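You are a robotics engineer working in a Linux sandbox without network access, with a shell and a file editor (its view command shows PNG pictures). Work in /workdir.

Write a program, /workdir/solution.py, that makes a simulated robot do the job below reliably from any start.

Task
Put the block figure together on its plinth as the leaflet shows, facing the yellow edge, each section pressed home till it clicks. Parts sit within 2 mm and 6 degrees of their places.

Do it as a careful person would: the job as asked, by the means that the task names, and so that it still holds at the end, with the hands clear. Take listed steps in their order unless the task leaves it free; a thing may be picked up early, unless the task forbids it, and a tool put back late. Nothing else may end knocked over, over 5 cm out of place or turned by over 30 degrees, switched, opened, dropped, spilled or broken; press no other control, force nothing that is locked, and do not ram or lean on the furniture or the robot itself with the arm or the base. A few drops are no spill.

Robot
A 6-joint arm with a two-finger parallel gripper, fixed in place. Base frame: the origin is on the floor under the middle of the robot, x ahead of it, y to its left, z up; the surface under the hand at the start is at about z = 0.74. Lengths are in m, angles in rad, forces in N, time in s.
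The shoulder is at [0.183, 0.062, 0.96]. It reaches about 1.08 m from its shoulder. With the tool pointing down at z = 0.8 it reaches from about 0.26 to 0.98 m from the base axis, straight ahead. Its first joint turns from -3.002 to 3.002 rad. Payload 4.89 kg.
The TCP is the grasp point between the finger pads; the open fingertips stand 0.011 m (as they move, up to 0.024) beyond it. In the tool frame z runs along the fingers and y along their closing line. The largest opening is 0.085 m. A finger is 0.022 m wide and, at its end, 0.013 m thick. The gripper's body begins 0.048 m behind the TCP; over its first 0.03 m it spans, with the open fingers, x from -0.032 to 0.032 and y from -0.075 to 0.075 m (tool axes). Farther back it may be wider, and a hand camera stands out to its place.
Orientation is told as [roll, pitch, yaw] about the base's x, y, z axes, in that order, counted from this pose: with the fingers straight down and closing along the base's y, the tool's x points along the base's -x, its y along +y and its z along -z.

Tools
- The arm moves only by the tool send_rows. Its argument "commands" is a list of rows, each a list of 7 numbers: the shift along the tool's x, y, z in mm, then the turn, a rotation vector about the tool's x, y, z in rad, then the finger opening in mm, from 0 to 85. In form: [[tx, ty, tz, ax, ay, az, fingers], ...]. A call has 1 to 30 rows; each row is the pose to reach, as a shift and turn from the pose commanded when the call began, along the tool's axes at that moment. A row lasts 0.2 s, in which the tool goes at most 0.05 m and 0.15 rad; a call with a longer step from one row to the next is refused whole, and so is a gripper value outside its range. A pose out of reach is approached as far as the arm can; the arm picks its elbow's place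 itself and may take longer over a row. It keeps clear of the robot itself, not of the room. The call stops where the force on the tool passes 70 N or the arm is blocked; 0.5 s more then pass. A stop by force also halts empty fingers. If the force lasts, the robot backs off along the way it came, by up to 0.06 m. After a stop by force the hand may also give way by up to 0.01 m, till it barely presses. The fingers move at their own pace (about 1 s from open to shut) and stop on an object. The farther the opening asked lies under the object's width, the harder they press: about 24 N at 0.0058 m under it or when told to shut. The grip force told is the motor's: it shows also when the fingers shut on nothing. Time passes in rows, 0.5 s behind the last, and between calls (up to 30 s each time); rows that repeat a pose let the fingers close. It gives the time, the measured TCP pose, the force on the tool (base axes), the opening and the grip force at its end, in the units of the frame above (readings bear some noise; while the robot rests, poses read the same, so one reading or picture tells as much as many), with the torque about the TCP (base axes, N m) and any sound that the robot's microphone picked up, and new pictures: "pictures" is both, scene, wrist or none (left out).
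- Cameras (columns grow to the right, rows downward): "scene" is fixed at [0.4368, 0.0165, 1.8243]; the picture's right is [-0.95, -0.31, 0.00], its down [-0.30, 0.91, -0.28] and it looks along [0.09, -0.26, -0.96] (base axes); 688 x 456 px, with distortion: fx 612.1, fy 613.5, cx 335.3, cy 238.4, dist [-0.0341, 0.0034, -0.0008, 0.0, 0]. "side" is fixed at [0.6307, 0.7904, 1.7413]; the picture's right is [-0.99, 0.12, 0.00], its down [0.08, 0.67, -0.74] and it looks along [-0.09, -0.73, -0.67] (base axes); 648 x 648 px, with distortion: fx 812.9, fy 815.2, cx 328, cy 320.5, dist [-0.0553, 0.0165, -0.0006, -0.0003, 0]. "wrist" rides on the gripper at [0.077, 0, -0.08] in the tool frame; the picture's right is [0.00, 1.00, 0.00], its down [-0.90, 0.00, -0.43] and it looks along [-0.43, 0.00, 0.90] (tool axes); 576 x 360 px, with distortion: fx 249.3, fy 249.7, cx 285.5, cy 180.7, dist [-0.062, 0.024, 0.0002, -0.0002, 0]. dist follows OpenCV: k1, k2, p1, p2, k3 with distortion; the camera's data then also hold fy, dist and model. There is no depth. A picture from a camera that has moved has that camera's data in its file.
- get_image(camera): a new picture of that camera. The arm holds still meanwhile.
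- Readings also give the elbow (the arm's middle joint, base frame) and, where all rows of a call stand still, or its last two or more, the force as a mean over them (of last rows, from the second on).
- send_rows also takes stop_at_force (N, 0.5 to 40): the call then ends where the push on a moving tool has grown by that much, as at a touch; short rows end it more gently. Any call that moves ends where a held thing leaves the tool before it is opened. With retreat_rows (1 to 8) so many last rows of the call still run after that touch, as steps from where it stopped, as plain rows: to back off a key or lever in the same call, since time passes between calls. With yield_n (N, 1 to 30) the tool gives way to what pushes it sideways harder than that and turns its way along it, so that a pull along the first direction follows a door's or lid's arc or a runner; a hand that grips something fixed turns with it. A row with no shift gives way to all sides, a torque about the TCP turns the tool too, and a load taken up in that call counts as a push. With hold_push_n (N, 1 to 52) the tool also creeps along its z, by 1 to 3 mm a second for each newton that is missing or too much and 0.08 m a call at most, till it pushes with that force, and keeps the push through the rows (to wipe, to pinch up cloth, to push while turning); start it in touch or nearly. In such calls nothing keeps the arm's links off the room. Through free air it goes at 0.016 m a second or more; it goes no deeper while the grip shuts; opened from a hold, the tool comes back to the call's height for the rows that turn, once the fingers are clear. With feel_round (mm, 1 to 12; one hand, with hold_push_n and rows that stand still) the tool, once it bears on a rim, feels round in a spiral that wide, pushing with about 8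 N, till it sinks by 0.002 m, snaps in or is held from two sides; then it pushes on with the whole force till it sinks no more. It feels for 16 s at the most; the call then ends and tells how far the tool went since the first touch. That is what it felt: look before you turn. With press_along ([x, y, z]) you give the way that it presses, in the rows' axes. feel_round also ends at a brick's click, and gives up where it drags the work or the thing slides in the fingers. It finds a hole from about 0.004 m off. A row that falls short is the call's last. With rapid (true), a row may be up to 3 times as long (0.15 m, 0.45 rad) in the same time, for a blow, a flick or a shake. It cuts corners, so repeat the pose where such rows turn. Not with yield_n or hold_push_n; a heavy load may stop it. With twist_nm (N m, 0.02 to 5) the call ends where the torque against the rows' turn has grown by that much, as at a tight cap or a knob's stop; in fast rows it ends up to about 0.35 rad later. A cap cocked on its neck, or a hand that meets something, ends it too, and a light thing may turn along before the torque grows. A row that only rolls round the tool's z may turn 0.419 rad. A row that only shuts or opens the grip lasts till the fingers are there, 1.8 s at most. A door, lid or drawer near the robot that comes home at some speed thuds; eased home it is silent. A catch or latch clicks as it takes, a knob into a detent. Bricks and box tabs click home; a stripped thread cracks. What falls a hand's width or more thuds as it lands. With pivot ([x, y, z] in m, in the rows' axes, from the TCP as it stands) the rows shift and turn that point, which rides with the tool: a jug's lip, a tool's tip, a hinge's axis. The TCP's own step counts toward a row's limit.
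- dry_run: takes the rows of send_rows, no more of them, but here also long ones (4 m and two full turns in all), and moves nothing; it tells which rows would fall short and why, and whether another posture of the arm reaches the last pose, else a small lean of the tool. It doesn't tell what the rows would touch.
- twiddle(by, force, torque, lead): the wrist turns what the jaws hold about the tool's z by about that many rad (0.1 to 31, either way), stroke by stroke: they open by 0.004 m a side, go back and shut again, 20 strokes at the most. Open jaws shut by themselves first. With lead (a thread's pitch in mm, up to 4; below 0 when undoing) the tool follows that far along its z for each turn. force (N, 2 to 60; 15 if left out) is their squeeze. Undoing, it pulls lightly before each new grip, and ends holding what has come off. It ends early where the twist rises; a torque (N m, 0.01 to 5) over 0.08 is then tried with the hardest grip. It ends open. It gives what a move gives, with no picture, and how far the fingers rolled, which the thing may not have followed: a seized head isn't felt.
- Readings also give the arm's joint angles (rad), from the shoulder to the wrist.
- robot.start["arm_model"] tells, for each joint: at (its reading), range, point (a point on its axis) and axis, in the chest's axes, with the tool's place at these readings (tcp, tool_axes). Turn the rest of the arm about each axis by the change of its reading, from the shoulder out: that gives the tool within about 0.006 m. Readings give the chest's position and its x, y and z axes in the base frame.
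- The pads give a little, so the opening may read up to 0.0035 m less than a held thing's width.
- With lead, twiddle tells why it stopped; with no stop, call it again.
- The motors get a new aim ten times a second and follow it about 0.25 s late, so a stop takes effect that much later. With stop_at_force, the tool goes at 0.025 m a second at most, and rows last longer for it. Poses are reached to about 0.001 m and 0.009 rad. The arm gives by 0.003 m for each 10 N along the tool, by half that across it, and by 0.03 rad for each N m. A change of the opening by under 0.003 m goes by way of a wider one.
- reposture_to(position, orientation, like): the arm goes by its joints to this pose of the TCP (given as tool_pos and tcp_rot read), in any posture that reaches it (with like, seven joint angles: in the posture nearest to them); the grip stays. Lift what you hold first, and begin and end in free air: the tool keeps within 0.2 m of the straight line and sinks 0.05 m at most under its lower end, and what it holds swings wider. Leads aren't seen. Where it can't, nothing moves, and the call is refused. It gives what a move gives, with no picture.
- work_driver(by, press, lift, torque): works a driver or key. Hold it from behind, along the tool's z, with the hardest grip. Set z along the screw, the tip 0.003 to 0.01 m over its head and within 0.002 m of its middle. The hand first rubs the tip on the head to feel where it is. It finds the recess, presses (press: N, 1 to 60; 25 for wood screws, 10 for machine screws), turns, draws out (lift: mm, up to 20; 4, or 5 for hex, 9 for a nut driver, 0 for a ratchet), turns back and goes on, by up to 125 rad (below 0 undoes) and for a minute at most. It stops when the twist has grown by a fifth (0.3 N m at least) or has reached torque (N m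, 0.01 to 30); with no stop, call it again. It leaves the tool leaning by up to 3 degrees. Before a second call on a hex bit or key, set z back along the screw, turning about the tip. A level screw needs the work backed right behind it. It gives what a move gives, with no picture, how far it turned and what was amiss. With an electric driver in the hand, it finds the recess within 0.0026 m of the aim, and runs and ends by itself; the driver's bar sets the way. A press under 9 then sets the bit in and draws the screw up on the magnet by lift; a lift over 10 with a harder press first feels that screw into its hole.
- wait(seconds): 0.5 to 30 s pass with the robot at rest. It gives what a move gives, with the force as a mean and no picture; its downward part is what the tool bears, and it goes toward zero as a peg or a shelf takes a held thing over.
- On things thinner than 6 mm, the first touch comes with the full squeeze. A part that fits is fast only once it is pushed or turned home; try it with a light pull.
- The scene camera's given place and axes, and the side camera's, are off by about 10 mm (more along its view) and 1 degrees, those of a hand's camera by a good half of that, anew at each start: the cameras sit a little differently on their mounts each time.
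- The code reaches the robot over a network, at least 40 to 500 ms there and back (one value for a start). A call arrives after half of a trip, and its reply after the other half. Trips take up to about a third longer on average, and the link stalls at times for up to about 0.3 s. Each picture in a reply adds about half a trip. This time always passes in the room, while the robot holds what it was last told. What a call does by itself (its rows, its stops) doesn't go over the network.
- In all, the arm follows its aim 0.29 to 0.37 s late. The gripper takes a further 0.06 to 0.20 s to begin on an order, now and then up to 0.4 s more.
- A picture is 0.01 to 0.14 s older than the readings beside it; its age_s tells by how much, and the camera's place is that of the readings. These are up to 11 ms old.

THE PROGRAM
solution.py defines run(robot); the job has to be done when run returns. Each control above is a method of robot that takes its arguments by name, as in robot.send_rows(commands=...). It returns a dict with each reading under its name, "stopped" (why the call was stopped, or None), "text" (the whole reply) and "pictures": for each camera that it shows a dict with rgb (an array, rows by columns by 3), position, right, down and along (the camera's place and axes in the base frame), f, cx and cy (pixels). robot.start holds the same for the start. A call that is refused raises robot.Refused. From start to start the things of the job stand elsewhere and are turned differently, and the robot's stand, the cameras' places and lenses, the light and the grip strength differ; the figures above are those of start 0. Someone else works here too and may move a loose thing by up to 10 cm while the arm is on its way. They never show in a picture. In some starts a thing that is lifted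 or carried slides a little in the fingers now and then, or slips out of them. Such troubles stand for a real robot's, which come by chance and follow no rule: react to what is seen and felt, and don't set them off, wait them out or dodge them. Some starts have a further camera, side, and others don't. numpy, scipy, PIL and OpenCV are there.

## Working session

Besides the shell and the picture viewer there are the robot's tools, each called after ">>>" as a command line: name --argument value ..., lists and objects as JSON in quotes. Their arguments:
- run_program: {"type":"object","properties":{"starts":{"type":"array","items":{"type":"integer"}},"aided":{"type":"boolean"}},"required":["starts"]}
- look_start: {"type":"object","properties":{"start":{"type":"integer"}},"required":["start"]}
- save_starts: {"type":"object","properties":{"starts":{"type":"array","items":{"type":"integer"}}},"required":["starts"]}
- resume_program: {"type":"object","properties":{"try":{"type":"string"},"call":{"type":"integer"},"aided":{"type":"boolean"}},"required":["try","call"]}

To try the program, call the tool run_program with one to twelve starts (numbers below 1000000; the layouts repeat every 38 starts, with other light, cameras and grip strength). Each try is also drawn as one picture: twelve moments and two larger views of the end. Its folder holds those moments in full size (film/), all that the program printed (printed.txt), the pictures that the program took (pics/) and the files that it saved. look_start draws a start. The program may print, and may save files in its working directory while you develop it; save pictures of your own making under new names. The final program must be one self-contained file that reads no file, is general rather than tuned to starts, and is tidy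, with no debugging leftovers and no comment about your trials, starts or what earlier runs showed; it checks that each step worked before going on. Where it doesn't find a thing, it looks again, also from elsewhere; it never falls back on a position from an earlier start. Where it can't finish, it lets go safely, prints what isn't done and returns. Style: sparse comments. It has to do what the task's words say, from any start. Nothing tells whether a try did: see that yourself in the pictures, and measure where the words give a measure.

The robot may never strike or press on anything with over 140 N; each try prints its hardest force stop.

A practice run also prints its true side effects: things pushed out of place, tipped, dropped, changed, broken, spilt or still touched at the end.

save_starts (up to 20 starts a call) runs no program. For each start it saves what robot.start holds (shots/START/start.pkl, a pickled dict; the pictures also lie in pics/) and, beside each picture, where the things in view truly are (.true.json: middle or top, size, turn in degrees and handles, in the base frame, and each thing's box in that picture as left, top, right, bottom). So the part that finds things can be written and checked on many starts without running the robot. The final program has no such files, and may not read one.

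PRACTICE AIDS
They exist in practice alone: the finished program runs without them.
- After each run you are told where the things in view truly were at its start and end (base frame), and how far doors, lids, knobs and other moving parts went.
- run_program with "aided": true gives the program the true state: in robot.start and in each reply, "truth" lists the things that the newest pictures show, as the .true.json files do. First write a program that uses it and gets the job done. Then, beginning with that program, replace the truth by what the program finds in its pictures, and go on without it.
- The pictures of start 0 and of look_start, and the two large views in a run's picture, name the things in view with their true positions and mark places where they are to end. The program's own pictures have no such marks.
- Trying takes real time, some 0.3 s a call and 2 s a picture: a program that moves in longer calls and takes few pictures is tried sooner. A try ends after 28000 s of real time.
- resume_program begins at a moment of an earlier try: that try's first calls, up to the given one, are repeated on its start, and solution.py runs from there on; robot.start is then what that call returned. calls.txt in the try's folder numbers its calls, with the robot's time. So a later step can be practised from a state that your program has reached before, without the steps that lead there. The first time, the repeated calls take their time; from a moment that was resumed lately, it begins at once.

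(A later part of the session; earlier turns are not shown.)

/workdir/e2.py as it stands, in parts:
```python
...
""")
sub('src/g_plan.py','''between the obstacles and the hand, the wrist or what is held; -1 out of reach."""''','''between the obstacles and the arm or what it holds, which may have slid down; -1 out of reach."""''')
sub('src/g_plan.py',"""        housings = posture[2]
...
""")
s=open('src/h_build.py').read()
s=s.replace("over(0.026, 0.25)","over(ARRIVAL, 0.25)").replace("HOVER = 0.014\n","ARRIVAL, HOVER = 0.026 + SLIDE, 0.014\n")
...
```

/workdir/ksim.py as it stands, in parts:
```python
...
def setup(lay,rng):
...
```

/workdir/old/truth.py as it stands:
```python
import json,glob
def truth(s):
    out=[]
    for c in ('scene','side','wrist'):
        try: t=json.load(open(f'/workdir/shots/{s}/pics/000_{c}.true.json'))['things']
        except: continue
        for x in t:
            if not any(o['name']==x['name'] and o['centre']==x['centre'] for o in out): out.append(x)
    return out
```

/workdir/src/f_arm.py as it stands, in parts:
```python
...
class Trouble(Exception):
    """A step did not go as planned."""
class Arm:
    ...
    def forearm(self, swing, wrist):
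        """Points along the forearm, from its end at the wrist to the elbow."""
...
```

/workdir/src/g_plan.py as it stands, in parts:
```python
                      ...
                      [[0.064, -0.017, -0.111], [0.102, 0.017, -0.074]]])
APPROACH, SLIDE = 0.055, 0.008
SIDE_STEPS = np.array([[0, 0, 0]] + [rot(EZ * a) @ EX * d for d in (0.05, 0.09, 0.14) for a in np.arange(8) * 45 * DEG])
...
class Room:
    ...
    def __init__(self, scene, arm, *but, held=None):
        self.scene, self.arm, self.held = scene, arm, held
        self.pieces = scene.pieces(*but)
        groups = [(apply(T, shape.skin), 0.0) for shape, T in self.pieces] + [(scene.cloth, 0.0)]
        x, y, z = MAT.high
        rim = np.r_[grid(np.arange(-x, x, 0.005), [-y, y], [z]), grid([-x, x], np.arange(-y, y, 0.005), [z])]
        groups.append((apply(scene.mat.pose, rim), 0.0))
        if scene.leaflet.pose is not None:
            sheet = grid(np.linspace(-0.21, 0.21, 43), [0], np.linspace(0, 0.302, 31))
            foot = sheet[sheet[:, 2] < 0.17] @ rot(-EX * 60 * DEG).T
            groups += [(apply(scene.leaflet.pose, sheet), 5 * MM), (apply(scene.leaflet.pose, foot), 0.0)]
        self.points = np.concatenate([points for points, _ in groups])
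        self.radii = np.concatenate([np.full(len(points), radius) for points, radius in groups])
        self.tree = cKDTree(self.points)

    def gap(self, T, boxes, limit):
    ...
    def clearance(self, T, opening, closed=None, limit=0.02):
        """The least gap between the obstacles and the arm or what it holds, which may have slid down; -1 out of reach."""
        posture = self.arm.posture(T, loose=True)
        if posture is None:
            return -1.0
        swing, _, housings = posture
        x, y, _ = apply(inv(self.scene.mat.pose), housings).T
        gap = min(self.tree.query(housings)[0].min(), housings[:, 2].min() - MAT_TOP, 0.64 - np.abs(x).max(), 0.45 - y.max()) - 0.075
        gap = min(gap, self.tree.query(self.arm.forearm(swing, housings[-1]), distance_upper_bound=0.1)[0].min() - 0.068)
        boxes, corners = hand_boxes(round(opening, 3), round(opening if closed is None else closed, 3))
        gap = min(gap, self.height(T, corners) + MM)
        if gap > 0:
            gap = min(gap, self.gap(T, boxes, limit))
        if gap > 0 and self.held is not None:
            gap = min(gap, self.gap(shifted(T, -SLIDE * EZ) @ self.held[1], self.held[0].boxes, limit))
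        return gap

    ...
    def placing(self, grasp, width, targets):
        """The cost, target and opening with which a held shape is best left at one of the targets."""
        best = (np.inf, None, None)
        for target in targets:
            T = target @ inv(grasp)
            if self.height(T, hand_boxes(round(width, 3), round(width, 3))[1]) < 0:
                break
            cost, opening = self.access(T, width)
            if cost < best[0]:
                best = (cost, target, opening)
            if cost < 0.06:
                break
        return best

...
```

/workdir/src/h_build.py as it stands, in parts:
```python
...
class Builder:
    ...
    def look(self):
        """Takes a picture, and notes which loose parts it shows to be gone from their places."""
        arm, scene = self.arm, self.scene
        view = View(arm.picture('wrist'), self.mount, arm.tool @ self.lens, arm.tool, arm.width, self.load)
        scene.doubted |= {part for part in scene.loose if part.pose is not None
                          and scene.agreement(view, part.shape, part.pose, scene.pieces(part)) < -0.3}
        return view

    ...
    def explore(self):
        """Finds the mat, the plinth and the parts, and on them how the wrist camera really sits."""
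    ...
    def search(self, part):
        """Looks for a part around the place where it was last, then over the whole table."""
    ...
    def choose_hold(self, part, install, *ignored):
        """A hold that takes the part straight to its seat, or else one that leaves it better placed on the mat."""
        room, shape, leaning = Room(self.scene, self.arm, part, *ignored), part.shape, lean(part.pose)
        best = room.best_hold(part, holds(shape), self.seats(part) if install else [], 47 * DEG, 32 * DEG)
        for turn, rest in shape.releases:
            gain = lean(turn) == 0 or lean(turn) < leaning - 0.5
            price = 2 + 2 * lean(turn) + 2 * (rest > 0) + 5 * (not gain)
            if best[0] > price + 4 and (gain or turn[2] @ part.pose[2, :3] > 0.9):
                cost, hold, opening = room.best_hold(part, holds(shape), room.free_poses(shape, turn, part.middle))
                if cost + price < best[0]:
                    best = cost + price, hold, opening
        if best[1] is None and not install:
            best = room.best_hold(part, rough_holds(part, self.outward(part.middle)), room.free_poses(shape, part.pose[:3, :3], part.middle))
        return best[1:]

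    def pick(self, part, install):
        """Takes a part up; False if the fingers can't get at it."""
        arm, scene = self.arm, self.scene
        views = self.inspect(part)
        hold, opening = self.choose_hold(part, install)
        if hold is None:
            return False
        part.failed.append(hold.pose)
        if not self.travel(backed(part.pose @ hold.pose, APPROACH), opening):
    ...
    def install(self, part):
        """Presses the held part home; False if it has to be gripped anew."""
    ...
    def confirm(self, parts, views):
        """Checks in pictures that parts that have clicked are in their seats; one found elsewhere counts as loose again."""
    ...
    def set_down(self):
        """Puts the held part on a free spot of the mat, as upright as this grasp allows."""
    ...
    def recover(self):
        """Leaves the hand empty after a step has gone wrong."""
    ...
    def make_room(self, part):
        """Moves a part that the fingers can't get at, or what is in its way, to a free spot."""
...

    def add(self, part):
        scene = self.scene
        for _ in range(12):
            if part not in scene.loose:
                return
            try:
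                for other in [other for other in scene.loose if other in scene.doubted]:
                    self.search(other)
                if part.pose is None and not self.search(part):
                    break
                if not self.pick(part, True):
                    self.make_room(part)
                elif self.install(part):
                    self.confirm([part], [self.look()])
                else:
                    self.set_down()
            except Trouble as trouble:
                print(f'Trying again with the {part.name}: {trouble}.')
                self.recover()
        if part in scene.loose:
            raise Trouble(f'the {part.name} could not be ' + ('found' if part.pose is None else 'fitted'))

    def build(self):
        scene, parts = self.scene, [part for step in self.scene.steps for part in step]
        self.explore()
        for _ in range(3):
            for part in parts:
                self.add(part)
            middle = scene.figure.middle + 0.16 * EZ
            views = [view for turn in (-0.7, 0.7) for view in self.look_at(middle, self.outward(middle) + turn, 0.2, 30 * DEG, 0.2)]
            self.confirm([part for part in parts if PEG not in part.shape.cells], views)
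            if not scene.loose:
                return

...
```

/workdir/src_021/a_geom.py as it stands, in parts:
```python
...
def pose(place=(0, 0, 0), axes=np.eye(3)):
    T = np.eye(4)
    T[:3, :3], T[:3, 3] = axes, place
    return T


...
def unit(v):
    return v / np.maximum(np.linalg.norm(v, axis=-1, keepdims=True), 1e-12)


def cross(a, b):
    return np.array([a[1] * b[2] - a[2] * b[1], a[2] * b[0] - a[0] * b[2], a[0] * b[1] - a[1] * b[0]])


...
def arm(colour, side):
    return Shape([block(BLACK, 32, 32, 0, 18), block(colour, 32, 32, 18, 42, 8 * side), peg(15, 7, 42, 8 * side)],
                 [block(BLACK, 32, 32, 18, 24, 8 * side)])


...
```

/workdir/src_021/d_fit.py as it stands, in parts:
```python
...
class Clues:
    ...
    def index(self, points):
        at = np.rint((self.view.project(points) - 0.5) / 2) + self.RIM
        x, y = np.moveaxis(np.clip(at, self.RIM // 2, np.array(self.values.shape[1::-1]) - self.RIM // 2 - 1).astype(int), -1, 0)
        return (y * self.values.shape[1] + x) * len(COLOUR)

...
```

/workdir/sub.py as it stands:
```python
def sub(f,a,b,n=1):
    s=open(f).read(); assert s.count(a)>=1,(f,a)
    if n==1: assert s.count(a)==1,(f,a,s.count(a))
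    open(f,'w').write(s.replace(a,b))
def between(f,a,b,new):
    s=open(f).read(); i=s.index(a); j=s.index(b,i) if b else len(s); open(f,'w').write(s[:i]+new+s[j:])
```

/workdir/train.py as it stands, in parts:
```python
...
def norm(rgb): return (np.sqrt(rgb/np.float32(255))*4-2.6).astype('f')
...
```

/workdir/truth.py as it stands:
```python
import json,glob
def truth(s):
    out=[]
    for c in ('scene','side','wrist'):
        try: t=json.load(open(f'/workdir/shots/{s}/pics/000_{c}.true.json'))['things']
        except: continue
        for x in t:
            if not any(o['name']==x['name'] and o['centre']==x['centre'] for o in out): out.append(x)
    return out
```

```bash
cd /workdir && cat src/f_arm.py && cat ksim.py && cat t12.py && cat src/e_scene.py
```

```text
# ---------------------------------------------------------------- the arm

class Trouble(Exception):
    """A step did not go as planned."""


class Arm:
    def __init__(self, robot):
        self.robot, self.state = robot, robot.start
        self.opening = 0.085
        self.heard = ''
        model = robot.start['arm_model']
        base, shoulder, _, elbow, pitch, roll, _ = np.array(model['point'])
        side = np.array(model['axis'][1])
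        self.base = base + robot.start['chest position']
        self.upper, self.fore = (np.linalg.norm(np.cross(link, side)) for link in (elbow - shoulder, pitch - elbow))
        self.offset, self.wrist_width = (roll - base) @ side, (roll - pitch) @ side
        self.wrist = abs((model['tcp'] - roll) @ model['axis'][5])
        self.hand = (model['tcp'] - roll) @ model['axis'][6]
        self.roll_limit = model['range'][6][1] - 0.08

    @property
    def tool(self):
        return pose(self.state['tool_pos'], Rotation.from_euler('xyz', self.state['tcp_rot']).as_matrix() @ TOOL_DOWN)

    @property
    def width(self):
        return self.state['gripper_width']

    def posture(self, T, loose=False):
        """First and last joint angle and the middles of the wrist's housings; None where the pose is out of reach."""
        along = T[:3, 2]
        centre = T[:3, 3] - self.hand * along - self.base
        if np.hypot(*centre[:2]) < 0.28:
            return None
        swing = np.arctan2(centre[1], centre[0]) - np.arcsin(self.offset / np.hypot(*centre[:2]))
        side = np.array([-np.sin(swing), np.cos(swing), 0])
        back = unit(cross(side, along))
        roll = np.arctan2(cross(back, T[:3, 0]) @ along, back @ T[:3, 0])
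        pitch = centre + self.wrist * back
        span = np.linalg.norm(cross(pitch, side))
        if span > (0.996 if loose else 0.988) * (self.upper + self.fore):
            return None
        if not loose and (span < 0.25 or abs(side @ along) > 0.9 or abs(roll) > self.roll_limit):
            return None
        end = pitch - self.wrist_width * side
        return swing, roll, self.base + [centre, pitch, (pitch + end) / 2, end]

    def forearm(self, swing, wrist):
        """Points along the forearm, from its end at the wrist to the elbow."""
        side = np.array([-np.sin(swing), np.cos(swing), 0])
        ahead = wrist - self.base - side * ((wrist - self.base) @ side)
        span = np.linalg.norm(ahead)
        back = (self.fore ** 2 - self.upper ** 2 + span ** 2) / (2 * span)
        rise = np.sqrt(max(self.fore ** 2 - back ** 2, 0))
        return np.linspace(wrist, wrist + (cross(ahead, side) * rise - ahead * back) / span, 14)

    def reaches(self, *poses):
        return all(self.posture(T) is not None for T in poses)

    def _send(self, steps, **options):
        rows = [[*map(float, T[:3, 3] / MM), *map(float, rotvec(T)), float(self.opening / MM)] for T in steps]
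        try:
            self.state = self.robot.send_rows(commands=rows, **options)
        except self.robot.Refused as refusal:
            raise Trouble(f'a move was refused ({refusal})') from refusal
        self.heard += str(self.state.get('heard') or '')
        return self.state['stopped']

    def follow(self, poses, **options):
        """Goes through the poses, one a row; returns why the arm stopped short, if it did."""
        poses = list(poses)
        while poses:
            steps = [inv(self.tool) @ T for T in poses[:30]]
            steps = list(itertools.takewhile(lambda T: angle_between(T, np.eye(4)) < 2.6, steps))
            stopped = self._send(steps, **options)
            if stopped:
                return stopped
            del poses[:len(steps)]

    def line(self, goal, step=0.02, **options):
        start = self.tool
        count = int(max(np.linalg.norm(goal[:3, 3] - start[:3, 3]) / step, angle_between(start, goal) / 0.1)) + 1
        return self.follow([blend(start, goal, k / count) for k in range(1, count + 1)], **options)

    def align(self, goal):
        """Goes to a nearby pose and takes out what the arm falls short by."""
        for _ in range(3):
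            error = inv(self.tool) @ goal
            if np.linalg.norm(error[:3, 3]) < 0.4 * MM and angle_between(self.tool, goal) < 0.006:
                return
            if self.line(goal, 0.005, stop_at_force=8):
                raise Trouble('the hand was stopped')
        if np.linalg.norm(goal[:3, 3] - self.tool[:3, 3]) > 3 * MM:
            raise Trouble('the arm falls short')

    def stay(self, rows=1, **options):
        return self._send([np.eye(4)] * rows, **options)

    def grip(self, opening):
        self.opening = opening
        self.stay(2)

    def push(self, direction, force, **options):
        along = [float(a) for a in direction @ self.tool[:3, :3]]
        return self.stay(5, hold_push_n=force, press_along=along, **options)

    @property
    def clicked(self):
        return 'snap' in self.heard or 'click' in self.heard

    def picture(self, camera):
        self.stay(pictures=camera)
        return self.state['pictures'][camera]
# kinematic dry test of the planner: ksim.py mode seed count
from dev import *
from truth import truth
import types,traceback
import dev
dev.refine=lambda *a,**k:None
dev.Imprint=lambda *a:None
dev.judge=lambda *a,**k:(1,1)
class Fake(Arm):
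    tool=None; width=.085; clicked=True
    def follow(s,poses,**o):
        for T in poses:
            s.rows+=1
            if s.posture(T,loose=True) is None: s.log.append('UNREACH')
            s.tool=T
            if s.b.held is not None: s.hs.append(apply(T@s.b.grasp,s.b.held.shape.corners)[:,2].min()-MAT_TOP)
    def grip(s,o): s.opening=o; s.width=o if o else s.b.lastw
    def stay(s,*a,**k): pass
class B(Builder):
    def look(s): return None
    def gauge(s): return None
    def track_figure(s,v,*a): return True
    def confirm(s,*a): pass
    def inspect(s,part):
        if not s.look_at(part.middle,s.outward(part.middle),.125+.8*part.shape.radius,33*DEG,part.shape.radius): s.arm.log.append('NOVIEW')
        return []
    def choose_hold(s,part,install,*ig):
        h,o=Builder.choose_hold(s,part,install,*ig)
        if not ig:
            s.arm.log.append('NOHOLD' if h is None else f"{'' if install else part.name[:6]+':'}{'xyz'[np.abs(h.pose[:3,1]).argmax()]}{slant(part.pose@h.pose)/DEG:.0f}")
            if h: s.lastw=h.width
        return h,o
    def travel(s,g,*a):
        t=time.time(); r=Builder.travel(s,g,*a); s.tmax=max(s.tmax,time.time()-t)
        if not r: s.arm.log.append('NOWAY')
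        return r
    def let_go(s,o):
        p=s.held; Builder.let_go(s,o)
        if p in s.scene.loose:
            R,rest=max(p.shape.releases,key=lambda r:r[0][2]@p.pose[2,:3]); s.arm.log.append(f'>{lean(p.pose)/DEG:.0f}')
            T=p.pose[:3,:3] if rest else turn_onto(p.pose[:3,2],EZ)@p.pose[:3,:3]
            p.pose=p.shape.standing(T,p.middle,MAT_TOP)
    def search(s,p): return True
def setup(lay,rng):
    st=pickle.load(open(f'shots/{lay}/start.pkl','rb')); b=B(types.SimpleNamespace(start=st)); tool=b.arm.tool
    b.arm=Fake(types.SimpleNamespace(start=st)); a=b.arm; a.tool=tool; a.b=b; a.log=[]; a.rows=0; a.hs=[]; b.tmax=0; sc=b.scene; sc.settle=lambda *a:None
    _,sc.mat.pose,sc.leaflet.pose=pickle.load(open(f'fits/scene{lay}.pkl','rb'))
    if sc.mat.pose[:3,1]@sc.mat.middle<0: sc.mat.pose=sc.mat.pose@MAT.twins[1]
    tr=list(truth(lay)); sc.figure.pose=truepose([x for x in tr if x['name']=='figure plinth'][0])
    for p in sc.loose:
        x=next((x for x in tr if x['name']==NAMES.get(p.name,p.name)),None)
        if x is None: continue
        tr.remove(x); R=min(p.shape.rests,key=lambda R:abs(lean(R)/DEG-x['tilt'])); c=np.array(x['centre'])
        p.pose=p.shape.standing(rot(EZ*x['yaw']*DEG)@R,c,float(sc.ground(c,.01)))
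    return b
if __name__=='__main__':
  mode=sys.argv[1]
  for seed in range(int(sys.argv[2]),int(sys.argv[3])):
    rng=np.random.default_rng(seed); lay=seed%38; b=setup(lay,rng); sc=b.scene; parts=[p for s in sc.steps for p in s]; t=time.time(); out=[]
    if mode=='drop':
        k=seed%15; part=parts[k]
        for p in parts[:k]: sc.loose.remove(p); sc.figure.riders.append((p.shape,p.goal))
        R=[R for R,r in part.shape.releases if r]; R=R[rng.integers(len(R))]; room=Room(sc,b.arm,part)
        while True:
            c=sc.figure.middle+(part.middle-sc.figure.middle)*rng.random()+rng.normal(size=3)*.05 if part.pose is not None else sc.figure.middle+rng.normal(size=3)*.1
            T=part.shape.standing(rot(EZ*rng.random()*6.3)@R,c,float(sc.ground(c,.01)))
            if room.gap(T,part.shape.boxes,.02)>.002 and (inv(sc.mat.pose)@T)[1,3]>-.17: break
        part.pose=T; parts=[part]; out.append(f'up{T[2,:3].round(1)} d{np.linalg.norm((c-sc.figure.middle)[:2]):.2f} r{np.linalg.norm((c-b.arm.base)[:2]):.2f}')
    if mode=='move':
        ok=[p for p in parts if p.pose is not None]; far=max(ok,key=lambda p:np.linalg.norm(p.middle-b.arm.base)); part=far if seed%2 else ok[rng.integers(len(ok))]; k=parts.index(part)
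        for p in parts[:k]: sc.loose.remove(p); sc.figure.riders.append((p.shape,p.goal))
        room=Room(sc,b.arm,part)
        for _ in range(300):
            c=part.middle+rot(EZ*rng.random()*6.3)@EX*rng.uniform(.06,.1)
            T=part.shape.standing(part.pose[:3,:3],c,float(sc.ground(c,.01)))
            if room.gap(shifted(T,EZ*.003),part.shape.boxes,.02)>.002 and (inv(sc.mat.pose)@T)[1,3]>-.19: break
        part.pose=T; parts=[part]; out.append(f'lean{lean(T)/DEG:.0f} d{np.linalg.norm((c-sc.figure.middle)[:2]):.2f} r{np.linalg.norm((c-b.arm.base)[:2]):.2f} m{sc.mat_margin(c):.2f}')
    for p in parts:
        if p.pose is None: out.append('missing '+p.name); sc.loose.remove(p); sc.figure.riders.append((p.shape,p.goal)); continue
        b.arm.log=[]
        try:
            with contextlib.redirect_stdout(None): b.add(p)
        except Trouble as e: b.arm.log=b.arm.log[:9]+['FAIL']; sc.loose.remove(p); sc.figure.riders.append((p.shape,p.goal))
        if len(b.arm.log)>1 or mode!='full': out.append(p.name[:9]+' '+' '.join(b.arm.log[:14]))
    print(seed,' | '.join(out),f'rows {b.arm.rows} h {np.mean(b.arm.hs or [0])*1000:.0f} t {time.time()-t:.0f}/{b.tmax:.1f}',flush=True)
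from dev import *
import types
exec(open('exp1.py').read().split('def run')[0])
st=pickle.load(open('shots/23/start.pkl','rb')); a=Arm(types.SimpleNamespace(start=st))
F=pose([.706,-.282,.748],rot(EZ*138*DEG)); parts=[p for s in leaflet_steps() for p in s][:7]
P=np.concatenate([apply(F@p.goal,p.shape.skin) for p in parts])
def cross_section(T,tag):
    sw,_,h=a.posture(T,True); L=a.forearm(sw,h[-1]); side=np.array([-np.sin(sw),np.cos(sw),0]); u=unit(L[-1]-L[0]); up=np.cross(side,u); up*=np.sign(up[2])
    q=(P-L[0])@np.c_[u,side,up]*1000; q=q[q[:,0]>0]; d=np.hypot(q[:,1],q[:,2]); ang=np.arctan2(q[:,1],-q[:,2])/DEG
    print(tag,[(a0,q[(ang>=a0)&(ang<a0+15)][d[(ang>=a0)&(ang<a0+15)].argmin()].round().astype(int).tolist()) for a0 in range(-90,90,15) if ((ang>=a0)&(ang<a0+15)&(d<90)).any()])
T=np.array(_S[297]); sw,_,h=a.posture(T,True); side=np.array([-np.sin(sw),np.cos(sw),0]); U=pose(h[1],rot(-side*22*DEG))@shifted(T,-h[1])
for k in (20,30,40): cross_section(shifted(U,T[:3,2]*k/1000),k)
for n in (240,307): cross_section(backed(np.array(_S[n]),-APPROACH),n)


# ---------------------------------------------------------------- what stands on the table

MAT_TOP = TABLE + MAT.high[2]
SURE, LIKELY = 0.6, 0.42


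class Part(Body):
    """A section with its place in the plinth's frame, and the holds on it that have failed."""

    def __init__(self, name, shape, x, z):
        super().__init__(shape)
        self.name, self.goal, self.failed = name, pose(np.array([x, 0, z]) * MM), []


def leaflet_steps():
    return [[Part('white-booted leg', leg(WHITE), -24, 24), Part('red-booted leg', leg(RED), 24, 24)],
            [Part('hip section', HIP, 0, 60)], [Part('belly section', BELLY, 0, 78)], [Part('chest section', CHEST, 0, 96)],
            [Part('neck section', NECK, 0, 120)], [Part('snout section', SNOUT, 0, 138)], [Part('brow section', BROW, 0, 156)],
            [Part('left ear', EAR, -36, 180), Part('right ear', EAR, 36, 180), Part('little crown', CROWN, 0, 180)],
            [Part('white-sleeved arm', arm(WHITE, -1), -64, 120), Part('red-sleeved arm', arm(RED, 1), 64, 120)],
            [Part('white hand', hand(WHITE), -72, 162), Part('red hand', hand(RED), 72, 162)]]


@functools.lru_cache(None)
def search_turns(shape):
    step = np.clip(0.5 / shape.radius, 8, 20) * DEG
    turns = []
    for rest in shape.rests:
        same = sum((rest @ S[:3, :3])[2] @ rest[2] > 0.99 for S in shape.twins)
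        turns += [rot(EZ * a) @ rest for a in np.linspace(0, 2 * np.pi / same, round(2 * np.pi / same / step), endpoint=False)]
    return turns


@functools.lru_cache(None)
def colour_areas(shape):
    """The most of each colour that the shape can show from above."""
    return np.max([np.bincount(COLOUR[shape.kinds], shape.areas * np.maximum(shape.normals @ R[2], 0.15), len(FACES))
                   for R in shape.rests], 0)


class Scene:
    def __init__(self):
        self.steps = leaflet_steps()
        self.loose = sorted((part for step in self.steps for part in step), key=lambda part: -part.shape.areas.sum())
        self.doubted = set()
        self.figure = Body(PLINTH)
        self.mat, self.leaflet = Body(MAT, slack=FLAT), Body(LEAFLET, slack=FLAT * [1, 1, 10, 10, 10, 1])
        self.cloth = np.zeros((0, 3))

    def pieces(self, *but):
        return pieces_of([self.figure, *self.loose], *but)

    def fix(self, part):
        self.figure.riders.append((part.shape, part.goal))
        self.loose.remove(part)

    def mat_margin(self, points):
        """How far inside the mat's edge points lie."""
        return (MAT.high[:2] - np.abs(apply(inv(self.mat.pose), points)[..., :2])).min(-1)

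    def ground(self, points, margin=0.0):
        return np.where(self.mat_margin(points) > -margin, MAT_TOP, TABLE)

    def levels(self, place, pieces):
        """The heights at which a part may lie around a place: on the ground, on the plinth or on top of something."""
        starts = place * [1, 1, 0] + grid([-0.015, 0, 0.015], [-0.015, 0, 0.015], [1.2])
        tops = [1.2 - entry(shape.boxes, apply(inv(T), starts), np.tile(-T[2, :3], (len(starts), 1)))[0] for shape, T in pieces]
        found = [float(self.ground(place, 0.01))]
        for top in np.sort(np.r_[np.max(tops, 0), tops[0]] if tops else []):
            if top > found[-1] + 0.012:
                found.append(top)
        return found

    def find_mat(self, views):
        clues = [Clues(view) for view in views]
        cells = grid(np.arange(-0.4, 1.2, 0.02), np.arange(-1.0, 1.0, 0.02), [MAT_TOP])
        felt = sum(c.at(cells)[:, FIRST[FELT]] for c in clues).reshape(80, -1)
        kit = sum(np.maximum(c.at(cells)[:, 1:FIRST[FELT]].max(1), 0) for c in clues).reshape(80, -1)
        start = cells[(ndimage.gaussian_filter(np.maximum(felt, 0), 5) * ndimage.gaussian_filter(kit, 8)).argmax()]
        found = [home_in(clues, MAT, lambda x, y, a: pose([x, y, TABLE], rot(EZ * a)), [*start[:2], a], [0.1, 0.1, 0.5])
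                 for a in np.arange(3) * np.pi / 3]
        self.mat.pose, score = max(found, key=lambda f: f[1])
        if self.mat.pose[:3, 1] @ self.mat.middle < 0:
            self.mat.pose = self.mat.pose @ MAT.twins[1]
        return score > 0.1

    def correct_mat(self, views):
        def place(x, y, a):
            return self.mat.pose @ pose([x, y, 0], rot(EZ * a))

        if views:
            self.mat.pose, _ = home_in([Clues(view) for view in views], MAT, place, [0, 0, 0], [0.08, 0.05, 0.08])

    def find_leaflet(self, views):
        def place(x, y, a):
            return self.mat.pose @ pose([x, y, 0.0055], rot(EZ * a) @ rot(-EX * 30 * DEG))

        self.leaflet.pose, _ = home_in([Clues(view) for view in views], LEAFLET, place, [0, 0.22, 0], [0.16, 0.06, 0.2])
        refine(views, [self.leaflet], self.pieces(), (10, 6, 4))

    def find_cloth(self, views):
        """Keeps the space that the pictures show as cloth from the table up, to a heap's height."""
        columns = grid(np.arange(-0.56, 0.56, 0.01), np.arange(-0.2, 0.36, 0.01), [0])[:, None] + np.outer(np.arange(0.005, 0.05, 0.01), EZ)
        cells = apply(self.mat.pose, columns)
        votes = np.array([np.where(view.shows(cells), view.support(view.project(cells), FIRST[CLOTH]), np.nan) for view in views])
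        filled = ((votes > 0.5).sum(0) >= 2) & ((votes < 0.5).sum(0) <= (votes > 0.5).sum(0) // 6) & (self.mat_margin(cells) < 0)
        self.cloth = cells[np.logical_and.accumulate(filled, 1)]

    def settle(self, views, body, others, windows=(6, 4, 3)):
        """Fits a body freely, then lays it flat if it is nearly so."""
        body.slack = FREE
        refine(views, [body], others, windows)
        up = body.pose[2, :3]
        rest = max((R @ S[:3, :3] for R in body.shape.rests for S in body.shape.twins), key=lambda R: R[2] @ up)[2]
        corners = apply(body.pose, body.shape.corners)
        low = corners[corners[:, 2] < corners[:, 2].min() + 5 * MM]
        flat = body.shape.standing(body.pose[:3, :3] @ turn_onto(rest, up), body.middle, self.ground(low).max())
        on_edge = self.mat_margin(body.middle) < 8 * MM and self.mat_margin(low).max() > -2 * MM
        distance, angle = body.shape.gap(flat, body.pose)
        if distance < 3.5 * MM and angle * body.shape.radius < (0.7 if on_edge else 3) * MM:
            body.pose, body.slack = flat, FLAT
            refine(views, [body], others, windows[-1:])

    def spots(self, shape, clues, count):
        """The places where the unexplained colours best add up to the shape's."""
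        xs, ys = np.arange(-0.56, 0.56, 0.005), np.arange(-0.27, 0.33, 0.005)
        cells = apply(self.mat.pose, grid(xs, ys, [0.024]))
        total, weights = np.zeros((len(cells), len(FACES))), 1e-3
        for c in clues:
            values = c.at(cells)
            weight = unit(cells - c.view.eye)[:, 2:] ** 6 * values.any(1, keepdims=True)
            total, weights = total + weight * np.maximum(np.maximum.reduceat(values, FIRST, 1), 0), weights + weight
        spread = 0.55 * shape.radius
        shares = (total / weights)[:, BLACK:FELT].reshape(len(xs), len(ys), -1)
        amounts = ndimage.gaussian_filter(shares, (spread / 0.005,) * 2 + (0,)) * 2 * np.pi * spread ** 2
        wanted = colour_areas(shape)[BLACK:FELT]
        score = np.sum(np.sqrt(np.minimum(amounts, wanted) * wanted) - 0.3 * np.maximum(amounts - wanted, 0), -1) / wanted.sum()
        peaks = np.flatnonzero((score == ndimage.maximum_filter(score, 5)) & (score > 0.15))
        return cells[peaks[np.argsort(-score.ravel()[peaks])[:count]]]

    def guesses(self, shape, clues, spot, levels):
        """The best distinct resting poses near a spot, each with a score that compares between spots."""
        clues = [c for c in clues if c.view.shows(spot[None], 5)[0]]
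        clues = sorted(clues, key=lambda c: np.linalg.norm(c.view.eye - spot))[:4]
        if not clues:
            return []
        span = np.linspace(-1, 1, 9) * (0.25 * shape.radius + 7 * MM)
        shifts = grid(span, span, [0])
        poses = np.array([shape.standing(R, spot, level) for level in levels for R in search_turns(shape)])
        scores = sum(c.match(shape, poses, shifts) for c in clues) / (len(clues) + 0.5) / shape.areas.sum() * 4
        found = []
        for k in np.argsort(-scores.max(1))[:40]:
            T = shifted(poses[k], shifts[scores[k].argmax()])
            if all(shape.gap(T, other)[1] > 50 * DEG for _, other in found):
                found.append((scores[k].max(), T))
        return found

    def seek(self, body, views, spots=None, least=LIKELY):
        """Searches the pictures for a body, at given spots or anywhere; returns the best fit's quality and its lead."""
        shape, others = body.shape, self.pieces(body, *self.doubted)
        clues = [Clues(view, others) for view in views]
        guesses = [g for spot in (self.spots(shape, clues, 4) if spots is None else spots)
                   for g in self.guesses(shape, clues, spot, self.levels(spot, others))]
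        guesses = sorted(guesses, key=lambda g: -g[0])
        starts = [T for score, T in guesses[:4] if score > max(0.6 * guesses[0][0], 0.05)]
        results = []
        for T in starts if spots is None or body.pose is None else [body.pose, *starts]:
            trial = Body(shape, T, riders=body.riders)
            near = sorted((v for v in views if v.shows(trial.middle[None], -10)[0]), key=lambda v: np.linalg.norm(v.eye - trial.middle))[:4]
            if near:
                self.settle(near, trial, others, (8, 5, 3, 3))
                quality, amount = judge(views, trial, others)
                results.append((quality * amount / (amount + 0.1), trial))
        quality, best = max(results, key=lambda r: r[0], default=(0.0, None))
        if quality > least:
            body.pose, body.slack = best.pose, best.slack
            self.doubted.discard(body)
        return quality, quality - max((q for q, other in results if shape.gap(other.pose, best.pose)[1] > 30 * DEG), default=0.0)

    def take_stock(self, views):
        """Finds all loose parts afresh, the large and clear ones first, so that they are not taken for others."""
        for part in self.loose:
            part.pose = None
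        for least in (SURE, LIKELY):
            for part in self.loose:
                if part.pose is None:
                    self.seek(part, views, least=least)

    def agreement(self, view, shape, T, others):
        """How well one picture bears out a shape at a pose, from -1 to 1; 0 if it shows too little of it."""
        if np.linalg.norm(shape.middle(T) - view.eye) > 0.45 or not view.shows(shape.middle(T)[None], 10)[0]:
            return 0.0
        area, agreed = coverage(view, shape, T, others + self.leaflet.pieces)
        return agreed / area if area > 0.06 * shape.areas.sum() else 0.0
```

```bash
cd /workdir && cat > e3.py <<'EOF'
from sub import sub
sub('src/f_arm.py','''        """Points along the forearm, from its end at the wrist to the elbow."""''','''        """The forearm's frame: at its wrist end, x toward the elbow, y along the elbow's axis."""''')
sub('src/f_arm.py','''        rise = np.sqrt(max(self.fore ** 2 - back ** 2, 0))
        return np.linspace(wrist, wrist + (cross(ahead, side) * rise - ahead * back) / span, 14)
''','''        along = unit(cross(ahead, side) * np.sqrt(max(self.fore ** 2 - back ** 2, 0)) - ahead * back)
        return pose(wrist, np.c_[along, side, cross(along, side)])
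''')
sub('src/g_plan.py','''        gap = min(gap, self.tree.query(self.arm.forearm(swing, housings[-1]), distance_upper_bound=0.1)[0].min() - 0.068)
''','')
sub('src/g_plan.py','''        if gap > 0 and self.held is not None:
''','''        if gap > 0 and housings[-1, 2] < self.top + 0.1:
            gap = min(gap, self.gap(self.arm.forearm(swing, housings[-1]), FOREARM, limit))
        if gap > 0 and self.held is not None:
''')
sub('src/g_plan.py','''        self.tree = cKDTree(self.points)
''','''        self.tree, self.top = cKDTree(self.points), self.points[:, 2].max()
''')
sub('src/g_plan.py','''APPROACH, SLIDE =''','''FOREARM = np.array([[[0, -0.063, -0.05], [0.15, 0.063, 0.05]], [[0.15, -0.063, -0.062], [0.39, 0.063, 0.062]]])
APPROACH, SLIDE =''')
EOF
cat sub.py; python3 e3.py && grep -n "def box_distance" -A8 src/a_geom.py && cat dev.py | head -30
export OPENBLAS_NUM_THREADS=1 MALLOC_TRIM_THRESHOLD_=1000000000 MALLOC_MMAP_THRESHOLD_=33554432 MALLOC_TOP_PAD_=67108864
python3 ksim.py full 23 24; python3 ksim.py full 27 28
```

```text
def sub(f,a,b,n=1):
    s=open(f).read(); assert s.count(a)>=1,(f,a)
    if n==1: assert s.count(a)==1,(f,a,s.count(a))
    open(f,'w').write(s.replace(a,b))
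def between(f,a,b,new):
    s=open(f).read(); i=s.index(a); j=s.index(b,i) if b else len(s); open(f,'w').write(s[:i]+new+s[j:])
102:def box_distance(boxes, points):
103-    """Distance from each point to the nearest of the boxes, below 0 inside."""
104-    out = np.abs(points[:, None] - boxes.mean(1)) - (boxes[:, 1] - boxes[:, 0]) / 2
105-    return (np.sqrt(np.sum(np.maximum(out, 0) ** 2, -1)) + np.minimum(out.max(-1), 0)).min(1)
106-
107-
108-# ---------------------------------------------------------------- the kit
109-
110-OTHER, BLACK, YELLOW, RED, WHITE, PEG, BASE, FELT, PAPER, CLOTH = range(10)
import pickle,glob,json,sys,time,os
for f in sorted(glob.glob('/workdir/src/[a-x]_*.py')): exec(compile(open(f).read(),f,'exec'))
from mont import mont
SH={'figure plinth':PLINTH,'white-booted leg':leg(WHITE),'red-booted leg':leg(RED),'hip section':HIP,'belly section':BELLY,'chest section':CHEST,'neck section':NECK,'snout section':SNOUT,'brow section':BROW,'little crown':CROWN,'figure ear':EAR,'white-sleeved arm':arm(WHITE,-1),'red-sleeved arm':arm(RED,1),'white figure hand':hand(WHITE),'red figure hand':hand(RED)}
def toolpose(c): return pose(c['tool_pos'],Rotation.from_euler('xyz',c['tcp_rot']).as_matrix()@TOOL_DOWN)
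def truepose(x):
    s=SH[x['name']]; R=rot(EZ*x['yaw']*DEG); c=s.centre.copy()
    if s is PLINTH: c[1]-=0.0005
    T=pose(np.array(x['centre'])-R@c,R)
    for z in (0.74,0.748):
        if abs(T[2,3]-z)<0.0012: T[2,3]=z-0.0001
    return T
def load(run):
    L=pickle.load(open(run+'/log.pkl','rb')); M=np.eye(4); V=[]
    for c in L:
        if c['rgb'].ndim<3: c['rgb']=cv2.imdecode(c['rgb'],1)
        v=View(c,M,toolpose(c)@c['lens'] if 'lens' in c else None,toolpose(c),c['gw']); v.truth=c['truth']; v.tag=c['tag']; v.c=c; v.belief=c.get('belief',[]); V.append(v)
    return V,M
def draw(v,things,f=4,box=None,gamma=0.7):
    im=((v.rgb[...,::-1]/255.)**gamma*255).astype(np.uint8)
    x0,y0,x1,y1=box if box is not None else (0,0,*v.size)
    im=cv2.copyMakeBorder(im,300,300,300,300,0)[y0+300:y1+300,x0+300:x1+300]
    im=cv2.resize(im,None,fx=f,fy=f,interpolation=cv2.INTER_CUBIC)
    for i,(s,T) in enumerate(things):
        _,p,w,k,o=v.outline(s,T,things[:i]+things[i+1:])
        for q in p: cv2.circle(im,tuple(np.round((q-[x0,y0]+.5)*f-.5).astype(int)),1,(255,0,255),-1)
    return im
def crop(v,s,T,things=None,size=(400,300),k=1.15):
    c=v.project(s.middle(T)); r=s.radius/np.linalg.norm(s.middle(T)-v.eye)*v.focal[0]*k
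    w=int(r)+1; h=int(w*size[1]/size[0]); c=np.clip(c,-50,v.size+50).astype(int); w=min(w,240);h=min(h,180)
23 brow sect NOHOLD NOHOLD NOHOLD NOHOLD NOHOLD NOHOLD NOHOLD NOHOLD NOHOLD FAIL rows 1168 h 109 t 30/1.7
27 brow sect NOHOLD brow s:y25 >0 y0 | left ear x0 >90 x30 >0 y0 rows 1601 h 96 t 31/3.1
```

```bash
cd /workdir && cat > e4.py <<'EOF'
from sub import sub
sub('src/g_plan.py','''        if gap > 0 and housings[-1, 2] < self.top + 0.1:
            gap = min(gap, self.gap(self.arm.forearm(swing, housings[-1]), FOREARM, limit))
''','')
sub('src/g_plan.py','''            gap = min(gap, self.gap(T, boxes, limit))
''','''            gap = min(gap, self.gap(T, boxes, limit), self.gap(self.arm.forearm(swing, housings[-1]), FOREARM, limit))
''')
sub('src/g_plan.py','''        self.tree, self.top = cKDTree(self.points), self.points[:, 2].max()
''','''        self.tree = cKDTree(self.points)
''')
EOF
python3 e4.py
cat > t13.py <<'EOF'
import sys
from ksim import *
import inspect as I,textwrap
src=open('src/h_build.py').read(); i=src.index('    def choose_hold'); j=src.index('    def pick')
exec(textwrap.dedent(src[i:j]).replace('return best[1:]','return best').replace('def choose_hold','def ch'))
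for lay in range(int(sys.argv[1]),int(sys.argv[2])):
    b=setup(lay,None); sc=b.scene; parts=[p for s in sc.steps for p in s]; out=[]; t=time.time()
    for k,p in enumerate(parts):
        if p.pose is None: continue
        sc.figure.riders=[(q.shape,q.goal) for q in parts[:k]]
        c=ch(b,p,True,*sc.loose)[0]
        sc.figure.riders=[]
        c0=ch(b,p,True,*sc.loose)[0]
        if not c<c0+0.7: out.append(f'{p.name[:8]} {c0:.1f}->{c:.1f} r{np.linalg.norm((p.middle-b.arm.base)[:2]):.2f} d{np.linalg.norm((p.middle-sc.figure.middle)[:2]):.2f}')
    print(lay,' | '.join(out),f't{time.time()-t:.0f}',flush=True)
EOF
export OPENBLAS_NUM_THREADS=1 MALLOC_TRIM_THRESHOLD_=1000000000 MALLOC_MMAP_THRESHOLD_=33554432 MALLOC_TOP_PAD_=67108864
python3 t13.py 0 19 > o1.txt & python3 t13.py 19 38 > o2.txt; wait; cat o1.txt o2.txt
```

```text
0 white-sl 0.5->1.3 r0.39 d0.19 | red-slee 0.5->1.2 r0.64 d0.25 t10
1 white-sl 0.4->1.2 r0.57 d0.24 | red-slee 0.5->1.2 r0.69 d0.19 | red hand 0.5->1.9 r0.63 d0.13 t8
2 little c 0.8->1.9 r0.78 d0.22 | white-sl 0.4->1.2 r0.75 d0.19 | red-slee 0.5->1.3 r0.70 d0.14 t7
3 white-sl 0.4->1.3 r0.53 d0.28 | white ha 0.5->2.3 r0.70 d0.19 t9
4 red-slee 0.5->1.6 r0.73 d0.18 t16
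5 white-sl 0.5->1.2 r0.39 d0.26 | red-slee 0.4->1.2 r0.61 d0.24 | red hand 0.5->1.8 r0.68 d0.13 t7
6 white ha 1.4->2.9 r0.94 d0.36 | red hand 0.7->1.6 r0.52 d0.14 t12
7 white-sl 0.4->1.2 r0.53 d0.25 | red-slee 0.5->1.5 r0.82 d0.23 | white ha 2.4->4.3 r0.99 d0.41 | red hand 0.5->1.8 r0.62 d0.14 t9
8 white-sl 0.4->1.2 r0.76 d0.18 | white ha 0.6->1.9 r0.64 d0.14 | red hand 1.6->3.7 r0.96 d0.33 t7
9 white-sl 0.4->1.3 r0.64 d0.16 | red-slee 1.2->4.1 r0.92 d0.40 | red hand 0.7->1.6 r0.55 d0.13 t11
10 white-sl 0.4->1.2 r0.80 d0.32 | white ha 0.8->1.6 r0.69 d0.30 t6
11 little c 0.7->1.6 r0.70 d0.14 | white-sl 0.5->1.3 r0.81 d0.33 | red hand 0.8->1.5 r0.50 d0.24 t8
12 brow sec inf->inf r0.92 d0.36 | white-sl 0.4->1.3 r0.69 d0.14 t7
13 white-sl 0.4->1.3 r0.86 d0.29 t6
14 white-sl 0.6->5.4 r0.81 d0.32 | red-slee 0.6->2.5 r0.63 d0.15 | white ha 0.6->1.7 r0.78 d0.19 t17
15 left ear 6.8->8.9 r0.50 d0.16 | white-sl 0.4->1.3 r0.58 d0.28 | red-slee 0.5->2.2 r0.91 d0.29 | white ha 0.8->1.6 r0.82 d0.32 t11
16 little c 0.7->1.8 r0.64 d0.21 | white-sl 0.4->1.2 r0.83 d0.31 | red-slee 0.5->1.2 r0.79 d0.42 | white ha 0.7->1.6 r0.56 d0.20 t8
17 white-sl 1.6->4.2 r0.93 d0.26 | red hand 0.5->1.8 r0.80 d0.16 t8
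18 white-sl 0.4->1.7 r0.56 d0.11 | red-slee 0.5->1.3 r0.73 d0.15 | white ha 1.8->3.0 r0.93 d0.41 t10
19 left ear 0.6->2.4 r0.67 d0.11 | white-sl 0.6->1.4 r0.77 d0.26 | red-slee 1.6->3.6 r0.97 d0.44 t10
20 white-sl 0.4->1.2 r0.62 d0.18 t6
21 belly se inf->inf r0.99 d0.42 | white-sl 0.4->4.1 r0.78 d0.15 | red-slee 0.5->1.4 r0.79 d0.11 t15
22 brow sec 2.7->inf r1.03 d0.36 | white-sl 0.5->3.9 r0.71 d0.12 | red hand 0.5->2.2 r0.75 d0.13 t23
23 brow sec 6.4->inf r1.05 d0.38 | white-sl 0.4->1.2 r0.62 d0.13 | white ha 0.5->1.8 r0.88 d0.19 | red hand 0.8->1.6 r0.75 d0.37 t8
24 white-sl 0.5->1.3 r0.78 d0.25 | red-slee 0.5->1.2 r0.64 d0.17 | red hand 0.5->2.1 r0.71 d0.14 t9
25 red-slee 0.5->1.2 r0.78 d0.24 t7
26 white-sl 0.4->1.3 r0.55 d0.15 | red hand 0.8->1.6 r0.40 d0.17 t8
27 brow sec inf->inf r0.99 d0.32 | white-sl 0.4->1.3 r0.58 d0.35 | red-slee 0.5->1.2 r0.83 d0.15 | white ha 0.5->2.1 r0.56 d0.16 | red hand 0.5->1.9 r0.63 d0.12 t23
28 white-sl 0.4->4.0 r0.71 d0.15 | white ha 1.4->6.0 r0.93 d0.27 | red hand 0.5->2.4 r0.65 d0.11 t16
29 brow sec inf->inf r1.00 d0.35 | white-sl 0.4->3.3 r0.82 d0.14 | red hand 0.6->3.2 r0.69 d0.14 t13
30 right ea 0.6->1.8 r0.64 d0.09 | white-sl 0.4->1.2 r0.75 d0.27 | red-slee 0.5->1.2 r0.77 d0.41 | white ha 0.7->1.6 r0.79 d0.24 t7
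31 white-sl 0.4->1.2 r0.77 d0.25 | red-slee 0.5->2.7 r0.75 d0.12 t11
32 red-slee 0.5->1.2 r0.73 d0.29 | red hand 5.8->13.8 r0.87 d0.23 t10
33  t8
34 little c 0.7->2.1 r0.67 d0.12 | white-sl 0.4->1.5 r0.83 d0.22 | red hand 0.5->2.0 r0.77 d0.10 t8
35 white-sl 0.5->1.3 r0.46 d0.20 | red-slee 0.5->1.2 r0.74 d0.23 | red hand 0.8->1.6 r0.78 d0.29 t6
36 white-sl 0.4->2.2 r0.65 d0.13 t7
37 little c 0.7->1.9 r0.70 d0.18 | white-sl 0.4->1.6 r0.64 d0.16 | white ha 0.8->1.6 r0.58 d0.21 t6
```

```bash
cd /workdir && cat > e5.py <<'EOF'
from sub import sub,between
between('src/h_build.py','    def add(self, part):','            middle = scene.figure.middle + 0.16','''    def barred(self, part, earlier):
        """Whether a part will have no proper hold once the earlier ones stand on the plinth."""
        figure = self.scene.figure
        figure.riders = [(other.shape, other.goal) for other in earlier]
        hold, _ = self.choose_hold(part, True, *self.scene.loose)
        figure.riders = []
        return hold is None

    def fetch(self, part):
        if self.pick(part, False):
            self.set_down()
        else:
            self.make_room(part)

    def fit(self, part):
        if not self.pick(part, True):
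            self.make_room(part)
        elif self.install(part):
            self.confirm([part], [self.look()])
        else:
            self.set_down()

    def persist(self, action, part, needed, tries):
        """Repeats an action on a part for as long as it is needed, finding again whatever has been moved or dropped."""
        scene = self.scene
        for _ in range(tries):
            if not needed():
                return
            try:
                for other in [other for other in scene.loose if other in scene.doubted]:
                    self.search(other)
                if part.pose is None and not self.search(part):
                    return
                action(part)
            except Trouble as trouble:
                print(f'Trying again with the {part.name}: {trouble}.')
                self.recover()

    def build(self):
        scene, parts = self.scene, [part for step in self.scene.steps for part in step]
        self.explore()
        for k, part in enumerate(parts):
            self.persist(self.fetch, part, lambda: part.pose is not None and self.barred(part, parts[:k]), 6)
        for _ in range(3):
            for part in parts:
                self.persist(self.fit, part, lambda: part in scene.loose, 12)
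                if part in scene.loose:
                    raise Trouble(f'the {part.name} could not be ' + ('found' if part.pose is None else 'fitted'))
''')
sub('ksim.py','''    def search(s,p): return True
''','''    def search(s,p): return True
    def add(s,p):
        s.persist(s.fit,p,lambda:p in s.scene.loose,12)
        if p in s.scene.loose: raise Trouble('x')
''')
sub('ksim.py','''    for p in parts:
        if p.pose is None: out''','''    if mode=='full':
      for k,p in enumerate(parts):
        b.arm.log=[]
        with contextlib.redirect_stdout(None): b.persist(b.fetch,p,lambda:p.pose is not None and b.barred(p,parts[:k]),6)
        if b.arm.log: out.append('EARLY '+' '.join(b.arm.log[:14]))
    for p in parts:
        if p.pose is None: out''')
EOF
python3 e5.py
export OPENBLAS_NUM_THREADS=1 MALLOC_TRIM_THRESHOLD_=1000000000 MALLOC_MMAP_THRESHOLD_=33554432 MALLOC_TOP_PAD_=67108864
python3 ksim.py full 0 19 > o1.txt & python3 ksim.py full 19 38 > o2.txt; wait; cat o1.txt o2.txt
```

```text
Still running in the background as job /tmp/bash_jobs.1000/c726f457a035 (pid 6017).
```

```bash
cd /workdir && cat o1.txt o2.txt
export OPENBLAS_NUM_THREADS=1 MALLOC_TRIM_THRESHOLD_=1000000000 MALLOC_MMAP_THRESHOLD_=33554432 MALLOC_TOP_PAD_=67108864
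timeout 560 python3 ksim.py move 0 76 > m1.txt & timeout 560 python3 ksim.py move 76 152 > m2.txt; wait; cat m1.txt m2.txt | wc -l; grep -h FAIL m1.txt m2.txt | cut -c1-200
```

```text
0 right ear x30 >18 y0 rows 1388 h 100 t 28/3.4
1  rows 1318 h 104 t 26/3.4
2  rows 1346 h 116 t 21/1.8
3 red-sleev x15 >18 y0 rows 1398 h 98 t 24/2.5
4 right ear x15 >18 y0 | white-sle y30 >66 y51 >0 y0 rows 1534 h 94 t 40/3.5
5  rows 1285 h 104 t 24/1.3
6 white-sle y24 >66 y51 >0 y0 rows 1498 h 95 t 36/1.6
7  rows 1305 h 106 t 33/6.0
8 red hand x15 >0 y0 rows 1456 h 102 t 21/1.0
9  rows 1329 h 109 t 30/1.4
10 red-sleev z15 >90 x45 >0 y15 rows 1441 h 99 t 21/1.7
11 red-boote y45 >0 y0 rows 1380 h 105 t 31/5.2
12 EARLY brow s:y25 >0 rows 1425 h 104 t 28/2.9
13  rows 1288 h 111 t 20/1.3
14 red-sleev y0 >0 y0 rows 1429 h 115 t 47/6.8
15 left ear x15 >18 y0 rows 1395 h 104 t 24/1.5
16  rows 1327 h 100 t 20/1.0
17 white-sle x15 >0 y15 | white han x45 >0 y0 rows 1452 h 107 t 22/1.3
18 right ear x45 >0 y0 rows 1445 h 109 t 23/0.7
19 red-sleev x15 >0 y15 rows 1368 h 108 t 32/2.4
20  rows 1318 h 104 t 20/0.7
21 EARLY belly :y25 >0 | right ear x30 >0 y0 rows 1464 h 95 t 34/0.8
22 EARLY brow s:y30 >0 rows 1318 h 105 t 53/1.3
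23 EARLY brow s:y45 >0 rows 1363 h 106 t 27/2.2
24  rows 1349 h 112 t 31/2.8
25 white-sle y60 >0 y0 rows 1466 h 105 t 26/2.8
26 white-boo y15 >18 y0 rows 1376 h 108 t 22/0.8
27 EARLY brow s:y37 >0 | left ear x0 >90 x30 >0 y0 rows 1629 h 94 t 51/4.1
28  rows 1300 h 106 t 43/1.1
29 EARLY brow s:y37 >0 | red-sleev x15 >90 x45 >0 y15 rows 1620 h 108 t 42/3.3
30  rows 1320 h 102 t 22/1.8
31 red-sleev x0 >0 y15 rows 1446 h 98 t 33/4.3
32 right ear x15 >18 y0 | white-sle y60 >0 y0 | red hand x0 >90 x60 >0 y0 rows 1678 h 83 t 27/1.1
33 white-sle y15 >66 y51 >0 y0 rows 1471 h 100 t 28/4.0
34  rows 1312 h 106 t 24/1.3
35  rows 1318 h 104 t 22/3.9
36  rows 1310 h 106 t 22/1.8
37 red-sleev x30 >0 y0 | red hand x0 >90 x30 >0 y0 rows 1546 h 94 t 20/1.3
152
23 lean0 d0.43 r1.08 m-0.06 | brow sect NOHOLD NOHOLD NOHOLD NOHOLD NOHOLD NOHOLD NOHOLD NOHOLD NOHOLD FAIL rows 15 h 0 t 11/0.0
27 lean0 d0.41 r1.08 m-0.06 | brow sect NOHOLD NOHOLD NOHOLD NOHOLD NOHOLD NOHOLD NOHOLD NOHOLD NOHOLD FAIL rows 15 h 0 t 11/0.0
29 lean0 d0.43 r1.06 m-0.06 | brow sect NOHOLD NOHOLD NOHOLD NOHOLD NOHOLD NOHOLD NOHOLD NOHOLD NOHOLD FAIL rows 21 h 0 t 11/0.1
41 lean90 d0.48 r1.06 m-0.11 | red-sleev NOHOLD NOHOLD NOHOLD NOHOLD NOHOLD NOHOLD NOHOLD NOHOLD NOHOLD FAIL rows 14 h 0 t 10/0.0
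53 lean0 d0.47 r1.07 m-0.08 | brow sect NOHOLD NOHOLD NOHOLD NOHOLD NOHOLD NOHOLD NOHOLD NOHOLD NOHOLD FAIL rows 15 h 0 t 12/0.1
55 lean0 d0.39 r1.05 m-0.05 | brow sect NOHOLD NOHOLD NOHOLD NOHOLD NOHOLD NOHOLD NOHOLD NOHOLD NOHOLD FAIL rows 15 h 0 t 20/0.1
65 lean0 d0.40 r1.06 m-0.04 | brow sect NOHOLD NOHOLD NOHOLD NOHOLD NOHOLD NOHOLD NOHOLD NOHOLD NOHOLD FAIL rows 15 h 0 t 10/0.0
79 lean90 d0.45 r1.03 m-0.09 | red-sleev NOHOLD NOHOLD NOHOLD NOHOLD NOHOLD NOHOLD NOHOLD NOHOLD NOHOLD FAIL rows 14 h 0 t 22/0.0
93 lean0 d0.43 r1.06 m-0.04 | brow sect NOHOLD NOHOLD NOHOLD NOHOLD NOHOLD NOHOLD NOHOLD NOHOLD NOHOLD FAIL rows 17 h 0 t 19/0.1
117 lean90 d0.44 r1.02 m-0.10 | red-sleev NOHOLD NOHOLD NOHOLD NOHOLD NOHOLD NOHOLD NOHOLD NOHOLD NOHOLD FAIL rows 14 h 0 t 27/0.1
129 lean0 d0.45 r1.07 m-0.08 | brow sect NOHOLD NOHOLD NOHOLD NOHOLD NOHOLD NOHOLD NOHOLD NOHOLD NOHOLD FAIL rows 15 h 0 t 12/0.1
133 lean0 d0.52 r1.05 m-0.09 | red-sleev NOHOLD NOHOLD NOHOLD NOHOLD NOHOLD NOHOLD NOHOLD NOHOLD NOHOLD FAIL rows 15 h 0 t 26/0.0
135 lean0 d0.47 r1.07 m-0.10 | belly sec NOHOLD NOHOLD NOHOLD NOHOLD NOHOLD NOHOLD NOHOLD NOHOLD NOHOLD FAIL rows 22 h 0 t 11/0.1
137 lean0 d0.42 r1.11 m-0.04 | brow sect NOHOLD NOHOLD NOHOLD NOHOLD NOHOLD NOHOLD NOHOLD NOHOLD NOHOLD FAIL rows 15 h 0 t 11/0.1
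```

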